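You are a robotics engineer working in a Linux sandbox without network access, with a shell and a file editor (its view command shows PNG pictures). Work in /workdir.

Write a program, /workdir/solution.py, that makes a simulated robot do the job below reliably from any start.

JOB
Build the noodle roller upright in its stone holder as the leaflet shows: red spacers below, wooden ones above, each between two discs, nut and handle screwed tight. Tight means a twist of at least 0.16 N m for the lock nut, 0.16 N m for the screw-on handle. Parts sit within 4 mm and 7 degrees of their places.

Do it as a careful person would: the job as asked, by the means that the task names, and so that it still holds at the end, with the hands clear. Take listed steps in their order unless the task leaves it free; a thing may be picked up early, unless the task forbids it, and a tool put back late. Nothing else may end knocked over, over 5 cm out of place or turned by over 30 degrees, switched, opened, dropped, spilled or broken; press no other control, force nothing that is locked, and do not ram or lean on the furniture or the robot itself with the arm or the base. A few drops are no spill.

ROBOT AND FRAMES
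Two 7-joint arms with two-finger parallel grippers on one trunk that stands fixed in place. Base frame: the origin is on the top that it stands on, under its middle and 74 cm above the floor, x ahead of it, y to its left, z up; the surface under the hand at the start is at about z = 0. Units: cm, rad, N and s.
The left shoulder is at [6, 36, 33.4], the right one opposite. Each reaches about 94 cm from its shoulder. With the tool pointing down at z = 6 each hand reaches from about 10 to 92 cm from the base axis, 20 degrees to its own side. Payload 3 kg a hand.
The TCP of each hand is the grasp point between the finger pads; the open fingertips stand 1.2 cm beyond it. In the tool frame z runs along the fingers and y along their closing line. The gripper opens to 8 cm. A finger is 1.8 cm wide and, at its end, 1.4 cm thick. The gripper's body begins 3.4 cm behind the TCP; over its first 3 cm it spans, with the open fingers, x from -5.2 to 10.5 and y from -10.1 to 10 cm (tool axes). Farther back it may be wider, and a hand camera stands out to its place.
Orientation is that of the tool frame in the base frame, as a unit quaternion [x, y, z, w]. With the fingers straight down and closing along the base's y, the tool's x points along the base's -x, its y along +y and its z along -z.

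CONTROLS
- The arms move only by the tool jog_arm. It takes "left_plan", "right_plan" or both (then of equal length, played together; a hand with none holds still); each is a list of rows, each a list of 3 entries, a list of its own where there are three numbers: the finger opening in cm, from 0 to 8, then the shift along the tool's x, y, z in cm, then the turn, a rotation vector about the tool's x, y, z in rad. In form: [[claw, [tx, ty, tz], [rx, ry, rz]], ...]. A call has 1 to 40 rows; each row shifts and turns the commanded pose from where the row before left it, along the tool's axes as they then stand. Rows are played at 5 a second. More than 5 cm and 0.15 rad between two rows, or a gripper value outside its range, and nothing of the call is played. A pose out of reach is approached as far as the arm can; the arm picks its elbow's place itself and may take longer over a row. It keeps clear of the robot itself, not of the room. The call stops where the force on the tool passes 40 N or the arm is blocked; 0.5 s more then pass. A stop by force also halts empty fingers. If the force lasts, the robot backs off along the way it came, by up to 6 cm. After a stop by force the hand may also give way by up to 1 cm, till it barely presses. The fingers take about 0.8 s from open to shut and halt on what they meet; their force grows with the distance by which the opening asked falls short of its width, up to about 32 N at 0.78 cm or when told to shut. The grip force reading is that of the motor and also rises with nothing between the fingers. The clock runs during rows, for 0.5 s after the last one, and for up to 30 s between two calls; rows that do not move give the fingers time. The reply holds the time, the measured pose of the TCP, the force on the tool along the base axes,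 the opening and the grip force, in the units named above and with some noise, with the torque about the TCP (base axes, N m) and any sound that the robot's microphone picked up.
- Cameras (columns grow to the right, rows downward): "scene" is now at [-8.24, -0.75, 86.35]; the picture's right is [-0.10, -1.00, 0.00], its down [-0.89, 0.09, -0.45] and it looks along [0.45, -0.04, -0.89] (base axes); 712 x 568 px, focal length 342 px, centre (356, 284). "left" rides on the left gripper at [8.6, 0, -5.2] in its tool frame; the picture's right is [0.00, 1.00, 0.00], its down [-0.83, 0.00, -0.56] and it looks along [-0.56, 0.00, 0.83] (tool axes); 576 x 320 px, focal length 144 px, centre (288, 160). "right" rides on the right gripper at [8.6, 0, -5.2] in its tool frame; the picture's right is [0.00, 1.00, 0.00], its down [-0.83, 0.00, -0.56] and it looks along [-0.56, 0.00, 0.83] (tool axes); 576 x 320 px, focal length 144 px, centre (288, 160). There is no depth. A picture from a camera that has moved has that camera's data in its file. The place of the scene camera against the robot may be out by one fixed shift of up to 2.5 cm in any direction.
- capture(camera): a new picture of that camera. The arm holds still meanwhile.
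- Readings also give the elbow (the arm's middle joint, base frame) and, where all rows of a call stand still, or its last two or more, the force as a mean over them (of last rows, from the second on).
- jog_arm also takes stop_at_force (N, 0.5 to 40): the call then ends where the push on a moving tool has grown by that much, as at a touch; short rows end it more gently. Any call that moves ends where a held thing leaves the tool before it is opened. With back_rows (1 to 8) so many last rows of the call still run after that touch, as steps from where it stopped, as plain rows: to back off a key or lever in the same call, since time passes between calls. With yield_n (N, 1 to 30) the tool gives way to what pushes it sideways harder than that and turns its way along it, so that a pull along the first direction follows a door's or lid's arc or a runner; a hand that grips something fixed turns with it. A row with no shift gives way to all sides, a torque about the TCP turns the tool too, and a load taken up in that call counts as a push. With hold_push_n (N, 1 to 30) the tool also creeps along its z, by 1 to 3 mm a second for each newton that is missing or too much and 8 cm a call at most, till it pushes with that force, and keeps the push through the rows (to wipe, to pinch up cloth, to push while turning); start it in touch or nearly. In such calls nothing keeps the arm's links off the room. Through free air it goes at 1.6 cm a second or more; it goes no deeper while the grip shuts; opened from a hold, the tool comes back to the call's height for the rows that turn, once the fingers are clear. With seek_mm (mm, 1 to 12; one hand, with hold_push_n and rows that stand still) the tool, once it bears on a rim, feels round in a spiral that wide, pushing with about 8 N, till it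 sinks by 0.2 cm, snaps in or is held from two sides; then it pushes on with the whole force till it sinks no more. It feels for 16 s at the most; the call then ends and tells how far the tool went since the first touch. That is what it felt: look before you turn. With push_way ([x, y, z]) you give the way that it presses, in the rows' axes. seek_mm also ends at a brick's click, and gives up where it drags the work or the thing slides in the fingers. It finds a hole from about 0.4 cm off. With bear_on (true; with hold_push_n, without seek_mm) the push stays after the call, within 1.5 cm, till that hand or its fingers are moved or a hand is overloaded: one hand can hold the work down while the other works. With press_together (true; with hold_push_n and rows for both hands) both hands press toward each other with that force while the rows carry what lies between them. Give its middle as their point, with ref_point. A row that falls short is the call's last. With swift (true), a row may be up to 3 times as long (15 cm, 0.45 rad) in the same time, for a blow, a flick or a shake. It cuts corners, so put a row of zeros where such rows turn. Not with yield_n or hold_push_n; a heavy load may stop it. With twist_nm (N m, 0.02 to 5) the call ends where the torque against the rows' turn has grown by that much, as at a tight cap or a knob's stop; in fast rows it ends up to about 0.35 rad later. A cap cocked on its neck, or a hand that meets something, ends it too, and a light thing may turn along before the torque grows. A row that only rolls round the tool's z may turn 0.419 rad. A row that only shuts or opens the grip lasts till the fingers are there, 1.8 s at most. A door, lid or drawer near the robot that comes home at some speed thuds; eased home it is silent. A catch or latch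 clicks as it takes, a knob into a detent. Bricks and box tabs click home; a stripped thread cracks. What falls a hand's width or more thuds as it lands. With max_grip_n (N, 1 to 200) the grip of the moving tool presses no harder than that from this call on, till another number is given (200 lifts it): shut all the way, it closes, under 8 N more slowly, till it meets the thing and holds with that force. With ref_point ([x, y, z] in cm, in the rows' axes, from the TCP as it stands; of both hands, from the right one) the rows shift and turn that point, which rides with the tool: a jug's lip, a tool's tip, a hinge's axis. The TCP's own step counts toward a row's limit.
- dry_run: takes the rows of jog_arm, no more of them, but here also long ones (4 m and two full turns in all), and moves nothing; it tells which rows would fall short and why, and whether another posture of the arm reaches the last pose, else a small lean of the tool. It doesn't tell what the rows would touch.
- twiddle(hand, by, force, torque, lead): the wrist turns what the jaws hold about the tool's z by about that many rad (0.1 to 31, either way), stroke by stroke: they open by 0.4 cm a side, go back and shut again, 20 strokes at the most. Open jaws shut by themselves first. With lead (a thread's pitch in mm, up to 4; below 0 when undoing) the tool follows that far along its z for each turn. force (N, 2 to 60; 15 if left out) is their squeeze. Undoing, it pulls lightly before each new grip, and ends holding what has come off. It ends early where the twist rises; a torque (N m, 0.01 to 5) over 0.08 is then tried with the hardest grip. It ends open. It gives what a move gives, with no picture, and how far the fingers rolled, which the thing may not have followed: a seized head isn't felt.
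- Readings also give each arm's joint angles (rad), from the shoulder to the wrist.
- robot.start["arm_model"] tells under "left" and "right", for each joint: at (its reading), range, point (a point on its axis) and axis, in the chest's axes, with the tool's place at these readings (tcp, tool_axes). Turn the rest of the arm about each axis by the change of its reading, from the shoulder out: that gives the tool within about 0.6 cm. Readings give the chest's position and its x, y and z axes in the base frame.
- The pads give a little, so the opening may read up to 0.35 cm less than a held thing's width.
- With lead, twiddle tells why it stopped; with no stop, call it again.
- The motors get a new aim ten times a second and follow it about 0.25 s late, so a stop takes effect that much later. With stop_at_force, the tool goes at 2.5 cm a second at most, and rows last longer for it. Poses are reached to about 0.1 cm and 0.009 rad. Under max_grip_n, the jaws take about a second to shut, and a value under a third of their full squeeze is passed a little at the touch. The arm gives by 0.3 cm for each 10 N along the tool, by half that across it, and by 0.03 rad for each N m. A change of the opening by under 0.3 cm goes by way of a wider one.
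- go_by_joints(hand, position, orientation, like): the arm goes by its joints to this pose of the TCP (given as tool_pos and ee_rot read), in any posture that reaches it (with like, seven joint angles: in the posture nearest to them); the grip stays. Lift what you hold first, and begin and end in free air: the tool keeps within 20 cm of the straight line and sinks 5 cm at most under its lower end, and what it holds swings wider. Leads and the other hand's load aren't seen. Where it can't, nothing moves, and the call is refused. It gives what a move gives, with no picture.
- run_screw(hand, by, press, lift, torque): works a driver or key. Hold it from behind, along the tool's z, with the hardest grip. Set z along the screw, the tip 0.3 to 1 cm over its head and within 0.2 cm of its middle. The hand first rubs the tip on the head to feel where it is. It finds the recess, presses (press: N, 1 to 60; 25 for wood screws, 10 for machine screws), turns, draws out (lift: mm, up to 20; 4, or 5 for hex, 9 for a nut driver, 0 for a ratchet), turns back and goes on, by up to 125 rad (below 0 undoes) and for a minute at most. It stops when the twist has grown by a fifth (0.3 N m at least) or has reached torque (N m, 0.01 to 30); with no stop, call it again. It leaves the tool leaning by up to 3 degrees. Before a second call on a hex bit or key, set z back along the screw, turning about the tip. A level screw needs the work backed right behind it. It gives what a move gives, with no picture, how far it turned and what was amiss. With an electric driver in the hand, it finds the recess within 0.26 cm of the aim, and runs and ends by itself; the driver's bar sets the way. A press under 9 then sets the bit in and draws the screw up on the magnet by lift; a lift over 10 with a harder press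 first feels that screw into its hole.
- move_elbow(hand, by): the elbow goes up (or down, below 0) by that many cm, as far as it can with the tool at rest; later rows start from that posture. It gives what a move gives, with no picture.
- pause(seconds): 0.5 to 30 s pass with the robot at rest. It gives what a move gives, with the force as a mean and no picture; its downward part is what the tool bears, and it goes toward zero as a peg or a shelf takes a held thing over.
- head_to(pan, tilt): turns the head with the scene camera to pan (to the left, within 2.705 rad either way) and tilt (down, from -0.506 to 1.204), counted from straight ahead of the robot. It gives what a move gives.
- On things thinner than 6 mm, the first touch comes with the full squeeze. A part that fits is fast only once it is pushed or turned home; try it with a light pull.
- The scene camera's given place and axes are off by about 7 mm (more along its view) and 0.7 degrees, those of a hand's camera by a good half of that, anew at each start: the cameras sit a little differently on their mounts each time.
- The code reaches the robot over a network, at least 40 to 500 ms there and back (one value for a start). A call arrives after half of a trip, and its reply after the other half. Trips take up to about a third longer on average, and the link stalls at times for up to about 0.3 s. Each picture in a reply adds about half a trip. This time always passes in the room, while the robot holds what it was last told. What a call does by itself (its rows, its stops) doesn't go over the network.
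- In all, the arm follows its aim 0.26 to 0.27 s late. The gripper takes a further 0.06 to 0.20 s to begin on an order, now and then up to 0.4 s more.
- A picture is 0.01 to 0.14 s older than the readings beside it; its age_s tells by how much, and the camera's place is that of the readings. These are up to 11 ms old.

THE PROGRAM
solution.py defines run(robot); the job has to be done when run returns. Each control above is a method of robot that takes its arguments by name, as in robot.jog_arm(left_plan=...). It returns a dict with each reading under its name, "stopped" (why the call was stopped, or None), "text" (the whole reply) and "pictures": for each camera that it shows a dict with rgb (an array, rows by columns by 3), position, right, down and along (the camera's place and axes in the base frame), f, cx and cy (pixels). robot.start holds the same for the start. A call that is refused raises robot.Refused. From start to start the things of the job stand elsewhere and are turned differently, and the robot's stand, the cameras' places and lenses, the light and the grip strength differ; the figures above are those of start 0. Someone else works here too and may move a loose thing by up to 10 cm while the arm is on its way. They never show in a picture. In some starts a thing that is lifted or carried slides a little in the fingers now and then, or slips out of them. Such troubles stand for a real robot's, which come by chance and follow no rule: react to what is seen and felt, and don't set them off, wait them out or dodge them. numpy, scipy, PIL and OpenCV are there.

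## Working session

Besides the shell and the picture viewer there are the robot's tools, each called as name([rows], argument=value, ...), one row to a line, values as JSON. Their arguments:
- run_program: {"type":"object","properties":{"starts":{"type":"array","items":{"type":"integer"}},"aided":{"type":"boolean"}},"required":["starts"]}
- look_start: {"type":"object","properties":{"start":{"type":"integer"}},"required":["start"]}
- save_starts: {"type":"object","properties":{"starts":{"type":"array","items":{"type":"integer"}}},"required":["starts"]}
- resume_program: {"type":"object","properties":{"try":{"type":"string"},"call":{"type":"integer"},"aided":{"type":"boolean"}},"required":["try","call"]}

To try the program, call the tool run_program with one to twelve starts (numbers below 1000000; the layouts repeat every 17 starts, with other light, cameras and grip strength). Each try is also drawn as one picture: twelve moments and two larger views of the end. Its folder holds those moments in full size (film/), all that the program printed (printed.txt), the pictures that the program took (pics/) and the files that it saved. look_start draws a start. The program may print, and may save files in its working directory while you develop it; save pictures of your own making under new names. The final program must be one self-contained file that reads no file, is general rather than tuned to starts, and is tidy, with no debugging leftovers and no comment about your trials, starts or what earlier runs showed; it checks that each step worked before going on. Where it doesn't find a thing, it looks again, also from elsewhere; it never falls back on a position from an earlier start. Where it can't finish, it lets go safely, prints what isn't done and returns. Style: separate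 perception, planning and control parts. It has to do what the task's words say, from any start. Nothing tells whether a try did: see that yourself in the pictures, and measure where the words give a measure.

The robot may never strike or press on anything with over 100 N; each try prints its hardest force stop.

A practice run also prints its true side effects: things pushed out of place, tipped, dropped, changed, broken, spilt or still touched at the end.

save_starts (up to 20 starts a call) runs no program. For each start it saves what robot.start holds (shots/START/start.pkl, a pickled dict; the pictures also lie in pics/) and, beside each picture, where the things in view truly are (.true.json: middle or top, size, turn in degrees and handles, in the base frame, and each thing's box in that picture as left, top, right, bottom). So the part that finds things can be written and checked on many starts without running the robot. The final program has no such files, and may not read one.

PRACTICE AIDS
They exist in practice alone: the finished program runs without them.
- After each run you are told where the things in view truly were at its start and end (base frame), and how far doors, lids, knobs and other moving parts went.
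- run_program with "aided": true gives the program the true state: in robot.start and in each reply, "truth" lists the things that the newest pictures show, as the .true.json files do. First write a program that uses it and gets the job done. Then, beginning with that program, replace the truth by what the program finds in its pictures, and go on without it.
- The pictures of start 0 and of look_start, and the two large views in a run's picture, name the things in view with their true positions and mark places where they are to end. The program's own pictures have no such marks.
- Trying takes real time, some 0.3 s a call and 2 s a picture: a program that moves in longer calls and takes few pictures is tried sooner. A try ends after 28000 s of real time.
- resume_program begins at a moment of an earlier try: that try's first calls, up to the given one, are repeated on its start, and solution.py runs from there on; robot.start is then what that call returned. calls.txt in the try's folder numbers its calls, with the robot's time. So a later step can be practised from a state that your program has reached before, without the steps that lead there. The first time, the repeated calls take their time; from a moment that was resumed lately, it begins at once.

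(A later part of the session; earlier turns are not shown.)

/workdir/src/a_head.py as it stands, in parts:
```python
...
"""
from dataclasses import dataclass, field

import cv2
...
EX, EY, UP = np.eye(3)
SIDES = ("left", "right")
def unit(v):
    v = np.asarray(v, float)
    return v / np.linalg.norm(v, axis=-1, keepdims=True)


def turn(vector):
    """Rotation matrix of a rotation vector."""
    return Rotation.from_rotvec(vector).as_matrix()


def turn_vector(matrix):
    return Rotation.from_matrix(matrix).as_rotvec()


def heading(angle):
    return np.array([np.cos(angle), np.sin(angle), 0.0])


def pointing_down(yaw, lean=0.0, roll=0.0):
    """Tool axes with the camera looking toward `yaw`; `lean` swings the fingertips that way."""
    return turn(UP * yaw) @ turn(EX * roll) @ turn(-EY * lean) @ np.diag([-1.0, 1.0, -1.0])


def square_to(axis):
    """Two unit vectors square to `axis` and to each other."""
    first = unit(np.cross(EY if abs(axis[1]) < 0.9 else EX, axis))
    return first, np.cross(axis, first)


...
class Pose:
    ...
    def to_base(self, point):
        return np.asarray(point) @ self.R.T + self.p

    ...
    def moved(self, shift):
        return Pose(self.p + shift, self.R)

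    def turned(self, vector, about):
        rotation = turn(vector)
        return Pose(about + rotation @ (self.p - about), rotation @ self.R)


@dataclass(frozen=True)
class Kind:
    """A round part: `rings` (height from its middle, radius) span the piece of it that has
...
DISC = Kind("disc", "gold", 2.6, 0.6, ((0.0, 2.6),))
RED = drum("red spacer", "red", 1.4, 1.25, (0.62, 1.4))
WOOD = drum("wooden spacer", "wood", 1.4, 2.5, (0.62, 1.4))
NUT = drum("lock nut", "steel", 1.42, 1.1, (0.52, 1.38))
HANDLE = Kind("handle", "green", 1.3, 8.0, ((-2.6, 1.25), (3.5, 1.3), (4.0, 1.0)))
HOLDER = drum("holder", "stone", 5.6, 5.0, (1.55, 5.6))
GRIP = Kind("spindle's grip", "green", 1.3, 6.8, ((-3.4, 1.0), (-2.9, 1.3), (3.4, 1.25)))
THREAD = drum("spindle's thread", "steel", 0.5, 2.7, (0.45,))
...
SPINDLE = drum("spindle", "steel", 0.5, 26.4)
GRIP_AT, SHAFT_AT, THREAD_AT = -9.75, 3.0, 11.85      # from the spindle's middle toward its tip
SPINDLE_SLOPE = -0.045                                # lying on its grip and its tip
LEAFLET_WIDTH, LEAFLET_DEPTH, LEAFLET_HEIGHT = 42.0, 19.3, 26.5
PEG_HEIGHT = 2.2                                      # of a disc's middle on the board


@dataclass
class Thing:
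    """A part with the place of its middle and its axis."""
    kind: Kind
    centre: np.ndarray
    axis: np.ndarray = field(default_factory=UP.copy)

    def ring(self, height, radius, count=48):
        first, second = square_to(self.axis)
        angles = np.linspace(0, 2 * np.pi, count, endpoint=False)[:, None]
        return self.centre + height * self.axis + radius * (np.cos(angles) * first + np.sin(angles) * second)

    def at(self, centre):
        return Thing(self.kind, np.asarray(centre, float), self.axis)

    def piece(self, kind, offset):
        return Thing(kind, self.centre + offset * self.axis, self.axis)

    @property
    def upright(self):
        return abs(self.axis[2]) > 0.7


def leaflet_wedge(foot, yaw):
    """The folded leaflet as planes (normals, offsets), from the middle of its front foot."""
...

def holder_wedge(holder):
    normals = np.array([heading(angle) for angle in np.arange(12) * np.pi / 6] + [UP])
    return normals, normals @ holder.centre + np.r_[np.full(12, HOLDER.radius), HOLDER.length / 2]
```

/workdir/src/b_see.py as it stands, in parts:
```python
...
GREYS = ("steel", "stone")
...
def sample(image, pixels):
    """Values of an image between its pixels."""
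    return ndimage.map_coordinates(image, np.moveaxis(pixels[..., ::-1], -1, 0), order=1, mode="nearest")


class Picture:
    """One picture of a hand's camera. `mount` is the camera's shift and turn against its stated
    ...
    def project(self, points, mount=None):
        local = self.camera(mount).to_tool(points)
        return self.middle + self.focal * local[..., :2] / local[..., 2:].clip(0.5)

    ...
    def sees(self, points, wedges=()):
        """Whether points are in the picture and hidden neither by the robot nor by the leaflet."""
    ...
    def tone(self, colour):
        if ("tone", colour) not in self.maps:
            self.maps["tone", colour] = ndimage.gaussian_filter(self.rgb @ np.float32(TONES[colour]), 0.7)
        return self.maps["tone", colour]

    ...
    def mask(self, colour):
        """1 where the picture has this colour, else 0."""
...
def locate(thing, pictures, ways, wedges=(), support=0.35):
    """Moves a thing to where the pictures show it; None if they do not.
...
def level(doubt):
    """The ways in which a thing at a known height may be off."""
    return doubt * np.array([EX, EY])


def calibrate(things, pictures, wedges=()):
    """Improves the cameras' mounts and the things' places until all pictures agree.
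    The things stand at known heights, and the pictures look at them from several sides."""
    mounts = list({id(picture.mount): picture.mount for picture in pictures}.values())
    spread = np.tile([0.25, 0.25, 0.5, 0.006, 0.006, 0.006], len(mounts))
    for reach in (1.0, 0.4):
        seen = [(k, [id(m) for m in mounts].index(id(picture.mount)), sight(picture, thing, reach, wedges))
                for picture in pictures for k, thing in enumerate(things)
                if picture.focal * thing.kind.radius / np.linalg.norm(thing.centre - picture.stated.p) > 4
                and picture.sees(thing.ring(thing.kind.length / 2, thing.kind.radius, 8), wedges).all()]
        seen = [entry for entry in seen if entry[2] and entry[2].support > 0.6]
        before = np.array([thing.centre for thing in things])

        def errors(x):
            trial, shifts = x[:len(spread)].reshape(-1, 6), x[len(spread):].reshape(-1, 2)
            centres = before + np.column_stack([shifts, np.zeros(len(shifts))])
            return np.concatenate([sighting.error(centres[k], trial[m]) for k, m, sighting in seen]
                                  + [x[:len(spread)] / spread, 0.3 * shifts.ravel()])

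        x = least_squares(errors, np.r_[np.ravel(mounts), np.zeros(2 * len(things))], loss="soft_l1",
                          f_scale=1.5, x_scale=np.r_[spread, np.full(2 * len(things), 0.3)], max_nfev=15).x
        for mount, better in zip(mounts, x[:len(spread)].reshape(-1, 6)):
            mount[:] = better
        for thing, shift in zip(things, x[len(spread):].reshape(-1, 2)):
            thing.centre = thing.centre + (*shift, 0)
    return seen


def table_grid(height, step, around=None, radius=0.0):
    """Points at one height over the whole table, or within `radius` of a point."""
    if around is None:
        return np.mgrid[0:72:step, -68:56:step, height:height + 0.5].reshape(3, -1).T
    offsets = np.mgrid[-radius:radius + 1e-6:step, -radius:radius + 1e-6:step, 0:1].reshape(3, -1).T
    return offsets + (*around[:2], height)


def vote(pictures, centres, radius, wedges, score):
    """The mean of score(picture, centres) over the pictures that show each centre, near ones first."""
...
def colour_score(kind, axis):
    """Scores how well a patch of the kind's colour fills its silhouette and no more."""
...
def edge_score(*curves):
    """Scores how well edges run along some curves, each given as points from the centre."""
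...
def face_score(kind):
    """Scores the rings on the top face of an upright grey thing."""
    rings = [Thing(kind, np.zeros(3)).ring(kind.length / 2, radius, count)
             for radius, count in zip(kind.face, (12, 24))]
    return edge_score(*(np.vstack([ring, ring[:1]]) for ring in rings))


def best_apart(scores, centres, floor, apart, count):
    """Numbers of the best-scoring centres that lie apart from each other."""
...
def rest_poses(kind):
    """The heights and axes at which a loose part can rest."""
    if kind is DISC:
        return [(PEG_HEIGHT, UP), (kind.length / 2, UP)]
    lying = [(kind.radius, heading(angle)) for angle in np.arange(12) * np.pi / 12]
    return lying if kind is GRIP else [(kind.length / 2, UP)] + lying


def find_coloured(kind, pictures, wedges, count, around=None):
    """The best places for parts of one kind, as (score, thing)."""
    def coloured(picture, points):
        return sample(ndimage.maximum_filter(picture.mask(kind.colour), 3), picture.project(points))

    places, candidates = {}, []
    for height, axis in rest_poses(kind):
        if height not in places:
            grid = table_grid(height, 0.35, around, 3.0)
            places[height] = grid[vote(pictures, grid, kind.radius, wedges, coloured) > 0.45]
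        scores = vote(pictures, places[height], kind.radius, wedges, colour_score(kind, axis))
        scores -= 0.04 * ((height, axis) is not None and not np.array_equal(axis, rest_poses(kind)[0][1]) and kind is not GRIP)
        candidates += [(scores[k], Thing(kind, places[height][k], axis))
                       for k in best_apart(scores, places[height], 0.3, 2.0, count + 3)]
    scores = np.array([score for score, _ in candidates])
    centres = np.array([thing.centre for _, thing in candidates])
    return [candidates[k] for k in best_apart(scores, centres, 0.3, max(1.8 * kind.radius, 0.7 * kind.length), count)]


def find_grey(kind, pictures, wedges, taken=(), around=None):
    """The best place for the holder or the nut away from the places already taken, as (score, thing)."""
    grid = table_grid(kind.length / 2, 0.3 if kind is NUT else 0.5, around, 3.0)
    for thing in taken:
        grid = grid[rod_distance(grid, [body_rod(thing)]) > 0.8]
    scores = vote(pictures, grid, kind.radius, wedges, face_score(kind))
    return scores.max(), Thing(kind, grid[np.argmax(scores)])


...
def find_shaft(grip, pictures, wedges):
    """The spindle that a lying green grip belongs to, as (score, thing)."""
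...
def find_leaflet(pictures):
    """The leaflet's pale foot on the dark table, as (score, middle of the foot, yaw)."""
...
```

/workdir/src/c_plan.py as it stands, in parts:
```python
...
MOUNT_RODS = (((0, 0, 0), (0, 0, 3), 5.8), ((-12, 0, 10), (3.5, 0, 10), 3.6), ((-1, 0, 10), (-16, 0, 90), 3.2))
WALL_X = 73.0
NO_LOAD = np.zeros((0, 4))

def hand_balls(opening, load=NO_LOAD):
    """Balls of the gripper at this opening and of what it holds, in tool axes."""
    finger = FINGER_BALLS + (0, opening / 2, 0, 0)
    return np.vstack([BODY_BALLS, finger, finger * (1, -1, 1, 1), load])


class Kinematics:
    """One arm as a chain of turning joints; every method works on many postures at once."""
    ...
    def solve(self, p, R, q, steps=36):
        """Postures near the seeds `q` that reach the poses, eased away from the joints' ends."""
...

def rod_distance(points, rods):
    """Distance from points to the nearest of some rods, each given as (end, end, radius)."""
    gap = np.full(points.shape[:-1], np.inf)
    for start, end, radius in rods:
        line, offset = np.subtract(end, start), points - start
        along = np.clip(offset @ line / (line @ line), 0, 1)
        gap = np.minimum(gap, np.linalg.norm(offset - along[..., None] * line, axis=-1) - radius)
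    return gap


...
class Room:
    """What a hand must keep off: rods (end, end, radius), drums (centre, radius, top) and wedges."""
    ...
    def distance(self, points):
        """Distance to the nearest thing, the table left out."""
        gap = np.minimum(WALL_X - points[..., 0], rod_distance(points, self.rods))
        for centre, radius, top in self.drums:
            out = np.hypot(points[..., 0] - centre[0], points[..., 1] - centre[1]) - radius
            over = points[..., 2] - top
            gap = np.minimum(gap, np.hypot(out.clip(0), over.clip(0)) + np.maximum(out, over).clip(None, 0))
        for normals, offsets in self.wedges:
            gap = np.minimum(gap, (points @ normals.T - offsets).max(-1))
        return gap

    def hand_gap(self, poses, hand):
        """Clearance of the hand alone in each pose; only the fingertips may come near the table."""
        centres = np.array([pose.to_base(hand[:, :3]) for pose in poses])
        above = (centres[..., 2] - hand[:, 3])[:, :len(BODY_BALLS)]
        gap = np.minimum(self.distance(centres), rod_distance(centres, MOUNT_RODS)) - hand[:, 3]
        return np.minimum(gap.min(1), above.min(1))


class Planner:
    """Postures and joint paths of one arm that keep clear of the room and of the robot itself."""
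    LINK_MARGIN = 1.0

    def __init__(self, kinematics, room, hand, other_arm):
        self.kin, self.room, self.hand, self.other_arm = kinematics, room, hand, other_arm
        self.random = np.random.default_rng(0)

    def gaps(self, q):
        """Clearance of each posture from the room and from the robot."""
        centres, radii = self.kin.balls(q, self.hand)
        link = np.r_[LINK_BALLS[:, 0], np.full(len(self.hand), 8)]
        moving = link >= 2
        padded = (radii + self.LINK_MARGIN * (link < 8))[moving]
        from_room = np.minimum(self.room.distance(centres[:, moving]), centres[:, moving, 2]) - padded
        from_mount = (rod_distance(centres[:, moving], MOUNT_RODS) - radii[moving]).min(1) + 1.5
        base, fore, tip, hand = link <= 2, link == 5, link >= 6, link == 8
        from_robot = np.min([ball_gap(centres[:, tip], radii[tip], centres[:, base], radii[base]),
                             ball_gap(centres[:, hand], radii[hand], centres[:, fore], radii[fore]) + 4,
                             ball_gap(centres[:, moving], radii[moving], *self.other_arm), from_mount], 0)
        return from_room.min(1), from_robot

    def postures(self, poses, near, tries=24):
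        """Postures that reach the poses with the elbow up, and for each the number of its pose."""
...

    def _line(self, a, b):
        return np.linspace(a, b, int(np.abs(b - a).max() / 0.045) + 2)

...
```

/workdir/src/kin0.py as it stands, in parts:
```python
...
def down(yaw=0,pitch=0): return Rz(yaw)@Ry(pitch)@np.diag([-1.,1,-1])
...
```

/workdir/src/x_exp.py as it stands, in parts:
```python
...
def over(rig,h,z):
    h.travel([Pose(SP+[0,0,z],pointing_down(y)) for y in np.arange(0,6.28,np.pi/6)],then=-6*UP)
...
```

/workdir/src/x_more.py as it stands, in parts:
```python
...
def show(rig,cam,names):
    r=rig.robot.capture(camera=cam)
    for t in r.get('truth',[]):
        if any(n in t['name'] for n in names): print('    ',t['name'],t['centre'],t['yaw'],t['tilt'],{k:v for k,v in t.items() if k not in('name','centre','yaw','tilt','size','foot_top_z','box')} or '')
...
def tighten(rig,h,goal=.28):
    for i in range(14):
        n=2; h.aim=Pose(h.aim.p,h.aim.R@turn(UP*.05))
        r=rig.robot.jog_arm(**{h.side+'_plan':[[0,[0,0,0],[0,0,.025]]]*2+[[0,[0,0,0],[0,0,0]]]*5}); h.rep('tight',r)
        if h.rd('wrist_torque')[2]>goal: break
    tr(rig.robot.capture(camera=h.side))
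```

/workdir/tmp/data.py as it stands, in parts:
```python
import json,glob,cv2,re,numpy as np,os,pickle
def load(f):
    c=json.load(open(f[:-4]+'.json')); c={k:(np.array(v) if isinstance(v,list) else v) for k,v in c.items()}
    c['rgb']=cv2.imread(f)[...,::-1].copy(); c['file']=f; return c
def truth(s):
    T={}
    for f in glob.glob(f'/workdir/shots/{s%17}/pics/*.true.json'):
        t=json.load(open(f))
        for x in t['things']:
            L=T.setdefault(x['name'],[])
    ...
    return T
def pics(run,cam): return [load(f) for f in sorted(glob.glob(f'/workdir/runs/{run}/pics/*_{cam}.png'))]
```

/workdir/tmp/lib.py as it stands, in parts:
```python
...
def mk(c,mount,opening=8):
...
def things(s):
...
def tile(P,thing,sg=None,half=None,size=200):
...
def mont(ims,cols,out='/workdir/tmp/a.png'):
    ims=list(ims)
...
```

```bash
cd /workdir; cat > tmp/p5.py <<'E'
from lib import *
MM=pickle.load(open('tmp/mounts.pkl','rb')); ims=[]
def near(t,T):
    c=[np.linalg.norm((t.centre-x.centre)[:2]) for x in T if x.kind is t.kind]; return min(c) if c else -1
for s in map(int,sys.argv[2:]):
    M=MM[s]; n=int(sys.argv[1])
    Ps=[mk(c,M[k]) for k in SIDES for c in pics(f'015_start{s}',k)[1:1+n]]
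    T=things(s); t0=time.time()
    sc,foot,yaw=find_leaflet(Ps[::n]); W=[leaflet_wedge(foot,yaw)]
    out=f'{s} leaf {sc:.2f} {foot[:2]} {np.degrees(yaw):.0f} ({time.time()-t0:.1f}s)'; t0=time.time()
    sc,h=find_grey(HOLDER,Ps,W); out+=f' holder {sc:.2f} {h.centre[:2]} ({time.time()-t0:.1f}s)'; W.append(holder_wedge(h)); taken=[h]
    print(out)
    for kind,c in ((DISC,7),(RED,3),(WOOD,3),(HANDLE,1),(GRIP,1)):
        t0=time.time(); F=find_coloured(kind,Ps,W,c+1); taken+=[t for _,t in F[:c]]
        print('   ',kind.name[:6],' '.join(f'{sc:.2f}/{near(t,T):.1f}{"" if t.upright and (t.kind is not DISC or t.centre[2]>1) else "L"}' for sc,t in F),f'({time.time()-t0:.1f}s)',end='')
        for sc,t in F:
            if kind in(WOOD,RED) and near(t,T)>4:
                P=[P for P in Ps if P.sees(t.centre,W)][0]; ims.append(tile(P,t,half=40,size=160)); print(t.centre,end='')
    t0=time.time(); sc,sp=find_shaft(F[0][1],Ps,W); print('\n    spindle',round(sc,2),sp.centre-truth(s)['roller spindle'][0],f'({time.time()-t0:.1f}s)',end=''); taken.append(sp)
    t0=time.time(); sc,nu=find_grey(NUT,Ps,W,taken); sc2,n2=find_grey(NUT,Ps,W,taken+[nu]); print(f'  nut {sc:.2f}/{near(nu,T):.1f} next {sc2:.2f} {n2.centre[:2]} ({(time.time()-t0)/2:.1f}s)')
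    P=[P for P in Ps if P.sees(n2.centre,W)][0]; ims.append(tile(P,n2,half=40,size=160))
mont(ims,7)
E
python3 tmp/p5.py 5 1 2 3 5 6 8 9 10 11 12
```

```text
1 leaf 0.74 [50.1  2.2] 9 (0.5s) holder 0.75 [36.5 -3.5] (1.2s)
    disc 0.94/0.2 0.93/0.2 0.91/0.3 0.90/0.2 0.89/0.4 0.83/0.3 0.76/0.2 (0.8s)    red sp 0.99/0.2 0.98/0.1 0.97/0.1 (0.8s)    wooden 0.96/0.2 0.95/0.3 0.95/0.2 0.31/57.0L (1.6s)[ 25.9  -45.95   1.4 ]    handle 0.88/0.3 0.79/25.6L (0.9s)    spindl 0.85/-1.0L 0.37/-1.0L (0.5s)
    spindle 0.68 [-0.2   0.73 -0.14] (0.2s)  nut 0.39/0.1 next 0.26 [ 6.6 27.7] (3.6s)
2 leaf 0.74 [ 54. -26.] 2 (0.6s) holder 0.66 [ 36.5 -18.5] (1.1s)
    disc 0.84/0.2 0.83/0.2 0.82/0.2 0.81/0.1 0.78/0.2 0.76/0.2 0.75/0.1 (0.7s)    red sp 0.99/0.1 0.99/0.1 0.96/0.2 (0.8s)    wooden 0.83/0.3 0.78/0.4 0.76/0.3 0.43/64.2 (2.0s)[ 4.55 53.8   1.25]    handle 0.93/35.3L 0.90/0.2 (0.8s)    spindl 0.96/-1.0L 0.35/-1.0L (0.5s)
    spindle 0.56 [-0.07  0.24 -0.14] (0.2s)  nut 0.59/0.1 next 0.28 [ 71.1 -66.5] (3.5s)
3 leaf 0.74 [ 49.8 -16.8] 2 (0.6s) holder 0.78 [36.5 -8.5] (1.1s)
    disc 0.95/0.4 0.95/0.4 0.93/0.1 0.92/0.2 0.78/0.3 0.76/0.2 0.75/0.2 (0.8s)    red sp 0.98/0.2 0.97/0.2 0.96/0.3 (0.8s)    wooden 0.98/0.2 0.98/0.0 0.97/0.2 0.63/30.7L (1.5s)[70.   2.   1.4]    handle 0.87/0.3 0.83/32.2L (0.8s)    spindl 0.87/-1.0L 0.40/-1.0L (0.4s)
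    spindle 0.7 [-0.03  0.01 -0.14] (0.2s)  nut 0.47/0.1 next 0.26 [ 71.4 -68. ] (3.2s)
5 leaf 0.75 [ 46.8 -12.6] -3 (0.6s) holder 0.78 [36.5 -8.5] (1.1s)
    disc 0.94/0.2 0.93/0.3 0.92/0.3 0.91/0.1 0.83/0.3 0.73/0.3 0.69/8.2 (0.7s)    red sp 0.98/0.1 0.97/0.3 0.96/0.3 (0.7s)    wooden 0.96/0.2 0.82/0.4 0.79/0.2 0.60/25.3L (1.5s)[70.35  4.8   1.4 ]    handle 0.95/0.1 0.89/20.2L (0.9s)    spindl 0.94/-1.0L 0.49/-1.0L (0.5s)
    spindle 0.71 [-0.12 -0.01 -0.14] (0.2s)  nut 0.39/0.1 next 0.29 [ 69.6 -68. ] (3.2s)
6 leaf 0.73 [ 54.4 -17.3] -0 (0.6s) holder 0.77 [36.5 -8.5] (1.2s)
    disc 0.96/0.3 0.95/0.4 0.94/0.2 0.91/0.3 0.88/0.4 0.83/0.4 0.77/0.2 (0.8s)    red sp 0.99/0.1 0.97/0.2 0.91/0.3 (0.8s)    wooden 0.95/0.1 0.94/0.3 0.94/0.0 0.47/45.7L (1.7s)[14.   53.45  1.4 ]    handle 0.92/0.1 0.82/21.8L (0.7s)    spindl 0.85/-1.0L 0.38/-1.0L (0.4s)
    spindle 0.71 [-0.07  0.77 -0.14] (0.2s)  nut 0.32/0.1 next 0.23 [10.2 28.3] (3.3s)
8 leaf 0.75 [53.5  1.8] -7 (0.6s) holder 0.71 [36.5 -8.5] (1.1s)
    disc 0.97/0.3 0.95/0.2 0.95/0.2 0.91/0.1 0.89/0.2 0.89/0.2 0.79/0.3 (0.7s)    red sp 0.99/0.2 0.98/0.2 0.97/0.1 (0.7s)    wooden 0.97/0.1 0.95/0.3 0.94/0.1 0.47/50.3L (1.5s)[15.05 53.45  1.4 ]    handle 0.94/0.1 0.81/15.6L (0.7s)    spindl 0.84/-1.0L 0.49/-1.0L (0.4s)
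    spindle 0.73 [ 0.06  0.66 -0.14] (0.1s)  nut 0.49/0.2 next 0.24 [10.2 28.9] (2.7s)
9 leaf 0.73 [46.5 -5.2] -1 (0.5s) holder 0.73 [31.5 -8.5] (0.9s)
    disc 0.88/0.2 0.86/0.3 0.85/0.4 0.82/0.2 0.78/0.3 0.73/0.3 0.67/0.5 (0.6s)    red sp 0.99/0.3 0.97/0.5 0.94/0.1 (0.6s)    wooden 0.98/0.2 0.97/0.4 0.94/0.3 0.47/48.0 (1.4s)[13.65 52.4   1.25]    handle 0.96/0.4 0.76/18.0L (0.6s)    spindl 0.80/-1.0L 0.46/-1.0L (0.4s)
    spindle 0.69 [-0.01  0.15 -0.14] (0.1s)  nut 0.48/0.2 next 0.26 [ 6.6 27.7] (2.6s)
10 leaf 0.73 [ 48.8 -19.3] 4 (0.5s) holder 0.71 [36.5 -8.5] (1.0s)
    disc 0.96/0.5 0.95/0.5 0.92/0.2 0.92/0.3 0.85/0.2 0.79/0.5 0.75/0.1 (0.7s)    red sp 0.99/0.0 0.99/0.2 0.97/0.3 (0.7s)    wooden 0.97/0.1 0.95/0.2 0.94/0.4 0.43/44.1 (1.5s)[ 8.75 51.35  1.25]    handle 0.92/0.4 0.91/30.1L (0.8s)    spindl 0.95/-1.0L 0.40/-1.0L (0.5s)
    spindle 0.79 [ 0.09  0.45 -0.14] (0.2s)  nut 0.48/0.2 next 0.24 [ 71.7 -68. ] (3.2s)
11 leaf 0.74 [ 48.1 -12.9] 3 (0.6s) holder 0.67 [ 31.5 -13.5] (1.1s)
    disc 0.91/0.3 0.90/0.3 0.89/0.2 0.88/0.1 0.83/0.3 0.83/0.3 0.81/0.1 (0.8s)    red sp 0.99/0.1 0.99/0.2 0.98/0.3 (0.8s)    wooden 0.98/0.1 0.98/0.1 0.96/0.2 0.51/44.1 (1.7s)[10.15 48.9   1.25]    handle 0.92/0.2 0.91/18.6L (0.8s)    spindl 0.95/-1.0L 0.44/-1.0L (0.5s)
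    spindle 0.75 [ 0.18  0.41 -0.14] (0.2s)  nut 0.48/0.1 next 0.28 [ 71.7 -68. ] (3.1s)
12 leaf 0.68 [ 55.1 -11.2] 3 (0.6s) holder 0.81 [36.5 -8.5] (1.2s)
    disc 0.85/0.5 0.81/0.4 0.81/0.4 0.76/0.4 0.56/0.3 0.55/0.1 0.49/0.4 (0.8s)    red sp 0.98/0.2 0.95/0.2 0.90/0.2 (0.8s)    wooden 0.92/0.1 0.90/0.0 0.79/0.1 0.47/43.9 (1.5s)[15.4  52.4   1.25]    handle 0.85/0.2 0.83/18.7L (0.7s)    spindl 0.85/-1.0L 0.48/-1.0L (0.4s)
    spindle 0.74 [-0.08  0.17 -0.14] (0.1s)  nut 0.43/0.1 next 0.27 [62.4 12.4] (2.9s)
```

View /workdir/tmp/a.png

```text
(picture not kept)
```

```bash
cd /workdir; wc -l src/*.py; sed -n 1,400p src/b_see.py | sed -n 125,215p; ls runs | tail -3
```

```text
  140 src/a_head.py
  381 src/b_see.py
  226 src/c_plan.py
   90 src/kin0.py
   91 src/x_exp.py
   65 src/x_more.py
  993 total

@dataclass
class Sighting:
    """Where the middle of a thing lies in a picture; `weight` turns a pixel error into standard errors."""
    picture: Picture
    pixel: np.ndarray
    weight: np.ndarray
    support: float

    def error(self, centre, mount=None):
        return self.weight @ (self.picture.project(centre, mount) - self.pixel)


def edge_strength(picture, colour, pixels, normals, rim):
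    """How sharp an edge crosses each normal, from 0 to 1; a coloured rim has to fall off outward."""
    def slope(image):
        return sample(image, pixels - 0.7 * normals) - sample(image, pixels + 0.7 * normals)

    strength = np.abs(slope(picture.tone("steel")))
    if colour not in GREYS:
        strength = np.where(rim, slope(picture.tone(colour)).clip(0), 0.5 * strength)
    return strength * picture.inside(pixels)


def sight(picture, thing, reach, wedges=()):
    """Finds a thing's outline within `reach` cm of where it is expected; None if it is not there."""
    if not picture.sees(thing.centre, wedges):
        return None
    pixels, normals, rim = outline(picture, thing)
    scale = picture.focal / picture.camera().to_tool(thing.centre)[2]
    wave = 0.2 * scale if thing.kind is DISC else 0.0
    span = max(reach * scale, 1.5)
    steps = np.linspace(-span, span, min(2 * int(span) + 3, 45))
    shifts = np.stack(np.meshgrid(steps, steps), -1).reshape(-1, 2)
    strength = edge_strength(picture, thing.kind.colour, pixels + shifts[:, None], normals, rim)
    scores = (strength / (strength + 10)).mean(1).reshape(len(steps), -1)
    scores = ndimage.gaussian_filter(scores, 0.5 * wave / (steps[1] - steps[0]), mode="nearest").ravel()
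    shift = shifts[np.argmax(scores * (1 - 0.15 * (shifts ** 2).sum(1) / span ** 2))]
    middle = picture.project(thing.centre)
    stretch = (normals[:, :, None] * (pixels - middle)[:, None]).reshape(-1, 4)
    design = np.column_stack([normals, rim, stretch])
    prior = np.r_[0.3, 0.3, 2.0, np.full(4, 60.0 if thing.kind is DISC else 1000.0)]
    fit = np.r_[shift, np.zeros(5)]
    for width in (2.5, 1.8, 1.5):
        offsets = np.linspace(-1, 1, 25) * (width + 1.5 * wave)
        start = pixels + fit[:2] + (design[:, 2:] @ fit[2:])[:, None] * normals
        strength = edge_strength(picture, thing.kind.colour, start + offsets[:, None, None] * normals, normals, rim)
        peak = strength.max(0).clip(1e-3)
        crest = (strength - 0.7 * peak).clip(0) * (np.abs(offsets[:, None] - offsets[strength.argmax(0)]) < 1.2)
        found = offsets @ crest / crest.sum(0).clip(1e-6)
        trust = peak ** 2 / (peak ** 2 + 25) * (strength[[0, -1]].max(0) < 0.95 * peak)
        step = np.zeros(7)
        for _ in range(4):
            weights = trust / (1 + ((found - design @ step) / (0.6 + wave)) ** 2)
            normal = design.T @ (weights[:, None] * design) + np.diag(prior)
            step = np.linalg.solve(normal, design.T @ (weights * found) - prior * np.r_[0, 0, fit[2:]])
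        fit += step
    information = np.linalg.inv(np.linalg.inv(normal)[:2, :2] * (0.8 + wave) ** 2 + 0.15 ** 2 * np.eye(2))
    return Sighting(picture, middle + fit[:2], np.linalg.cholesky(information).T, weights.mean())


def locate(thing, pictures, ways, wedges=(), support=0.35):
    """Moves a thing to where the pictures show it; None if they do not.
    Each row of `ways` is a direction in which it may be off, as long as its likely error."""
    ways, found = np.array(ways, float), thing
    for reach in (2 * np.linalg.norm(ways, axis=1).max(), 0.25):
        sightings = [sight(picture, found, reach, wedges) for picture in pictures]
        sightings = [sighting for sighting in sightings if sighting and sighting.support > support]
        if not sightings:
            return None

        def errors(x):
            return np.concatenate([sighting.error(thing.centre + x @ ways) for sighting in sightings] + [x])

        found = thing.at(thing.centre + least_squares(errors, np.zeros(len(ways)), loss="soft_l1", f_scale=2).x @ ways)
    return found


def level(doubt):
    """The ways in which a thing at a known height may be off."""
    return doubt * np.array([EX, EY])


def calibrate(things, pictures, wedges=()):
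    """Improves the cameras' mounts and the things' places until all pictures agree.
    The things stand at known heights, and the pictures look at them from several sides."""
    mounts = list({id(picture.mount): picture.mount for picture in pictures}.values())
    spread = np.tile([0.25, 0.25, 0.5, 0.006, 0.006, 0.006], len(mounts))
    for reach in (1.0, 0.4):
        seen = [(k, [id(m) for m in mounts].index(id(picture.mount)), sight(picture, thing, reach, wedges))
                for picture in pictures for k, thing in enumerate(things)
015_start8
015_start9
016_start7
```

```bash
cd /workdir; python3 - <<'E'
s=open('src/a_head.py').read()
s=s.replace("from dataclasses import dataclass, field\n","from collections import Counter\nfrom dataclasses import dataclass, field\n")
s=s.replace('''def square_to(axis):''','''def pointing_sideways(bearing, dip):
    """Tool axes with the camera on top and the fingers toward `bearing`, `dip` below level."""
    forward = heading(bearing) * np.cos(dip) - UP * np.sin(dip)
    top = heading(bearing) * np.sin(dip) + UP * np.cos(dip)
    return np.array([top, np.cross(forward, top), forward]).T


def turn_onto(start, end):
    """The smallest rotation that takes one direction to another."""
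    normal = np.cross(start, end)
    return turn(normal * np.arctan2(np.linalg.norm(normal), start @ end) / max(np.linalg.norm(normal), 1e-9))


def square_to(axis):''')
s=s.replace('''        return Pose(about + rotation @ (self.p - about), rotation @ self.R)
''','''        return Pose(about + rotation @ (self.p - about), rotation @ self.R)

    def inverse(self):
        return Pose(-self.p @ self.R, self.R.T)
''')
s=s.replace('''    @property
    def upright(self):
        return abs(self.axis[2]) > 0.7
''','''    def carried(self, pose):
        return Thing(self.kind, pose.to_base(self.centre), pose.R @ self.axis)

    @property
    def foot(self):
        return self.centre - self.kind.length / 2 * self.axis

    @property
    def upright(self):
        return abs(self.axis[2]) > 0.7

    def rods(self):
        """Rounded rods (end, end, radius) that stand in for the thing."""
        if self.kind is SPINDLE:
            return self.piece(GRIP, GRIP_AT).rods() + [(self.foot, 2 * self.centre - self.foot, SPINDLE.radius)]
        half = max(self.kind.length / 2 - 0.6 * self.kind.radius, 0.01) * self.axis
        return [(self.centre - half, self.centre + half, self.kind.radius)]


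def rod_distance(points, rods):
    """Distance from points to the nearest of some rods."""
    gap = np.full(points.shape[:-1], np.inf)
    for start, end, radius in rods:
        line, offset = np.subtract(end, start), points - start
        along = np.clip(offset @ line / (line @ line), 0, 1)
        gap = np.minimum(gap, np.linalg.norm(offset - along[..., None] * line, axis=-1) - radius)
    return gap
''')
s=s.replace('''@dataclass
class Thing:''','''@dataclass(eq=False)
class Thing:''')
a=s.index("def holder_wedge")
s=s[:a]+'''def column(centre, radius, top):
    """An upright column as planes (normals, offsets)."""
    normals = np.array([heading(angle) for angle in np.arange(12) * np.pi / 6] + [UP])
    return normals, np.r_[normals[:12] @ centre + radius, top]


'''
s=s.replace('''PEG_HEIGHT = 2.2                                      # of a disc's middle on the board
''','''PEG_HEIGHT = 2.2                                      # of a disc's middle on the board
STACK = [DISC, RED] * 3 + [DISC, WOOD] * 3 + [DISC]   # from the bottom up
BORE_FLOOR, COLLAR_TOP = 1.0, 9.0                     # heights with the spindle in its holder
TIP_HEIGHT = BORE_FLOOR + SPINDLE.length
SEATS = {NUT: 25.3, HANDLE: 29.9}                     # of their middles when screwed home
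TRAVEL = 0.9                                          # from where the thread takes to the seat
PITCH = 0.15
''')
open('src/a_head.py','w').write(s)

s=open('src/b_see.py').read()
s=s.replace("np.mgrid[0:72:step, -68:56:step, height:height + 0.5]","np.mgrid[4:67:step, -66:48:step, height:height + 0.5]")
a=s.index("def find_coloured"); 
s=s[:a]+'''def clear_of(grid, taken):
    return grid[rod_distance(grid, [rod for thing in taken for rod in thing.rods()]) > 0.6]


def find_coloured(kind, pictures, wedges, count, taken=(), around=None):
    """Up to `count` parts of one kind, the clearest first, away from the things already taken."""
    def coloured(picture, points):
        return sample(ndimage.maximum_filter(picture.mask(kind.colour), 3), picture.project(points))

    places, scores, things = {}, [], []
    for number, (height, axis) in enumerate(rest_poses(kind)):
        if height not in places:
            grid = table_grid(height, 0.35, around, 3.0)
            places[height] = clear_of(grid[vote(pictures, grid, kind.radius, wedges, coloured) > 0.45], taken)
        unusual = 0.05 * (number > 0 and kind is not GRIP)
        votes = vote(pictures, places[height], kind.radius, wedges, colour_score(kind, axis)) - unusual
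        for k in best_apart(votes, places[height], 0.4, 2.0, count + 3):
            scores.append(votes[k])
            things.append(Thing(kind, places[height][k], axis))
    centres = np.array([thing.centre for thing in things])
    apart = max(1.8 * kind.radius, 0.7 * kind.length)
    return [things[k] for k in best_apart(np.array(scores), centres, 0.4, apart, count)]


def find_grey(kind, pictures, wedges, taken=(), around=None):
    """The holder or the nut, away from the things already taken; None if nothing looks like it."""
    grid = clear_of(table_grid(kind.length / 2, 0.3 if kind is NUT else 0.5, around, 3.0), taken)
    scores = vote(pictures, grid, kind.radius, wedges, face_score(kind))
    return Thing(kind, grid[np.argmax(scores)]) if len(grid) and scores.max() > 0.25 else None


def find_spindle(pictures, wedges, around=None):
    """The lying spindle: a green grip with a straight shaft leading from it."""
    best, found = 0.3, None
    for grip in find_coloured(GRIP, pictures, wedges, 2, around=around):
        grip = locate(grip, pictures, level(0.4), wedges) or grip
        bearing = np.arctan2(grip.axis[1], grip.axis[0])
        for angle in bearing + np.add.outer([0, np.pi], np.radians(np.arange(-16, 16.1, 0.6))).ravel():
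            axis = unit(heading(angle) + SPINDLE_SLOPE * UP)
            spindle = Thing(SPINDLE, grip.centre - GRIP_AT * axis, axis)
            sides = [np.linspace(-7, 12, 20)[:, None] * axis + side * heading(angle + np.pi / 2)
                     for side in (-0.45, 0.45)]
            score = vote(pictures, spindle.centre[None], GRIP.radius, wedges, edge_score(*sides))[0]
            if score > best:
                best, found = score, spindle
    return found


def find_leaflet(pictures):
    """The leaflet as a wedge, found by its pale foot on the dark table; None if that does not show."""
    def score(picture, feet):
        brightness = np.log(picture.tone("steel").clip(0) + 10)
        above, ahead = (feet[:, None] + line + band * way for way in (0.36 * back + UP, -back))
        contrast = sample(brightness, picture.project(above)) - sample(brightness, picture.project(ahead))
        seen = picture.sees(above) & picture.sees(ahead)
        return ((contrast / 0.4).clip(-1, 1) * seen) @ signs, seen @ np.abs(signs)

    places = np.r_[np.linspace(-0.49, 0.49, 22), -0.55, -0.52, 0.52, 0.55]
    signs = np.where(np.abs(places) < 0.5, 1.0, -0.5)
    foot, yaw = np.array([52.0, -8.0, 0.0]), 0.0
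    for band, step, span, turns in ((1.6, 1.0, 28, np.linspace(-0.4, 0.4, 21)), (0.9, 0.3, 1.8, np.linspace(-0.05, 0.05, 9))):
        grid, trials = table_grid(0.0, step, foot, span), []
        grid = grid[(grid[:, 0] > 36) & (grid[:, 0] < 66)]
        for angle in yaw + turns:
            back, line = heading(angle), LEAFLET_WIDTH * places[:, None] * heading(angle + np.pi / 2)
            total, seen = np.sum([score(picture, grid) for picture in pictures], 0)
            trials.append((total / (seen + 10), angle))
        top = max(scores.max() for scores, _ in trials)
        foot = np.vstack([grid[scores > top - 0.015] for scores, _ in trials]).mean(0)
        yaw = np.mean([angle for scores, angle in trials if scores.max() > top - 0.015])
    return leaflet_wedge(foot, yaw) if top > 0.35 else None


def find_near(thing, pictures, wedges, others):
    """A loose thing again, close to where it was; None if it is gone."""
    if thing.kind is SPINDLE:
        return find_spindle(pictures, wedges, thing.piece(GRIP, GRIP_AT).centre)
    if thing.kind.colour in GREYS:
        rough = find_grey(thing.kind, pictures, wedges, others, thing.centre)
    else:
        rough = next(iter(find_coloured(thing.kind, pictures, wedges, 1, others, thing.centre)), None)
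    return rough and locate(rough, pictures, level(0.3), wedges)


def share_coloured(picture, colours, points):
    """The share of the points that show one of the colours."""
    return np.max([sample(picture.mask(colour), picture.project(points)) for colour in colours], 0).mean()


@dataclass
class Layout:
    """Where things stand. `tip` is known once the spindle stands; `mounted` is what it carries."""
    leaflet: tuple = None
    holder: Thing = None
    loose: list = field(default_factory=list)
    tip: np.ndarray = None
    mounted: list = field(default_factory=list)

    def wanted(self):
        """How many parts of each kind should lie about."""
        return Counter(STACK + [NUT, HANDLE] + [SPINDLE] * (self.tip is None)) - Counter(self.mounted)

    def missing(self):
        return self.wanted() - Counter(thing.kind for thing in self.loose)

    def stack_top(self):
        return COLLAR_TOP + sum(kind.length for kind in self.mounted)

    def wedges(self):
        """What may hide a loose part."""
        wedges = [self.leaflet, column(self.holder.centre, HOLDER.radius, HOLDER.length)]
        if self.tip is not None:
            wedges += [column(self.tip, DISC.radius + 0.4, self.stack_top() + 0.5)]
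        return wedges

    def others(self, thing):
        return [other for other in self.loose if other is not thing]

    def survey(self, high, low=()):
        """Finds everything afresh in pictures from high up and, if there are any, from lower down."""
        pictures = [*high, *low]
        self.leaflet = find_leaflet(high) or self.leaflet
        holder = self.leaflet and find_grey(HOLDER, pictures, [self.leaflet])
        if holder is None:
            return False
        holder = locate(holder, pictures, level(0.5), [self.leaflet]) or holder
        if self.tip is not None and np.linalg.norm(holder.centre - self.holder.centre) > 0.6:
            self.tip = self.tip + holder.centre - self.holder.centre
        self.holder, wanted = holder, self.wanted()
        wedges = self.wedges()
        found = [find_spindle(pictures, wedges)] if wanted[SPINDLE] else []
        for kind in (DISC, RED, WOOD, HANDLE):
            found += find_coloured(kind, pictures, wedges, wanted[kind], [holder, *filter(None, found)])
        if wanted[NUT]:
            found.append(find_grey(NUT, pictures, wedges, [holder, *filter(None, found)]))
        self.loose = [thing if thing.kind is SPINDLE else locate(thing, pictures, level(0.3), wedges) or thing
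                      for thing in filter(None, found)]
        return True

    def disturbed(self, picture):
        """Whether the picture shows bare table where a coloured part should lie."""
        for thing in self.loose:
            body = thing.piece(GRIP, GRIP_AT) if thing.kind is SPINDLE else thing
            points = body.ring(0.2 * body.kind.length, 0.7 * body.kind.radius, 12)
            size = picture.focal * body.kind.radius / np.linalg.norm(body.centre - picture.stated.p)
            if body.kind.colour not in GREYS and size > 4 and picture.sees(points, self.wedges()).all():
                if share_coloured(picture, ("red", "green", "gold", "wood"), points) < 0.1:
                    return True
        return False

    def shows_on_top(self, picture, kind):
        """Whether a part of this kind lies on top of the stack."""
        top = Thing(kind, np.r_[self.tip[:2], self.stack_top() + kind.length])
        points = top.ring(0.0, 1.9 if not self.mounted else 1.05, 24)
        near = (points - top.centre) @ (picture.stated.p - top.centre) > 0
        return share_coloured(picture, [kind.colour], points[near]) > 0.4


'''
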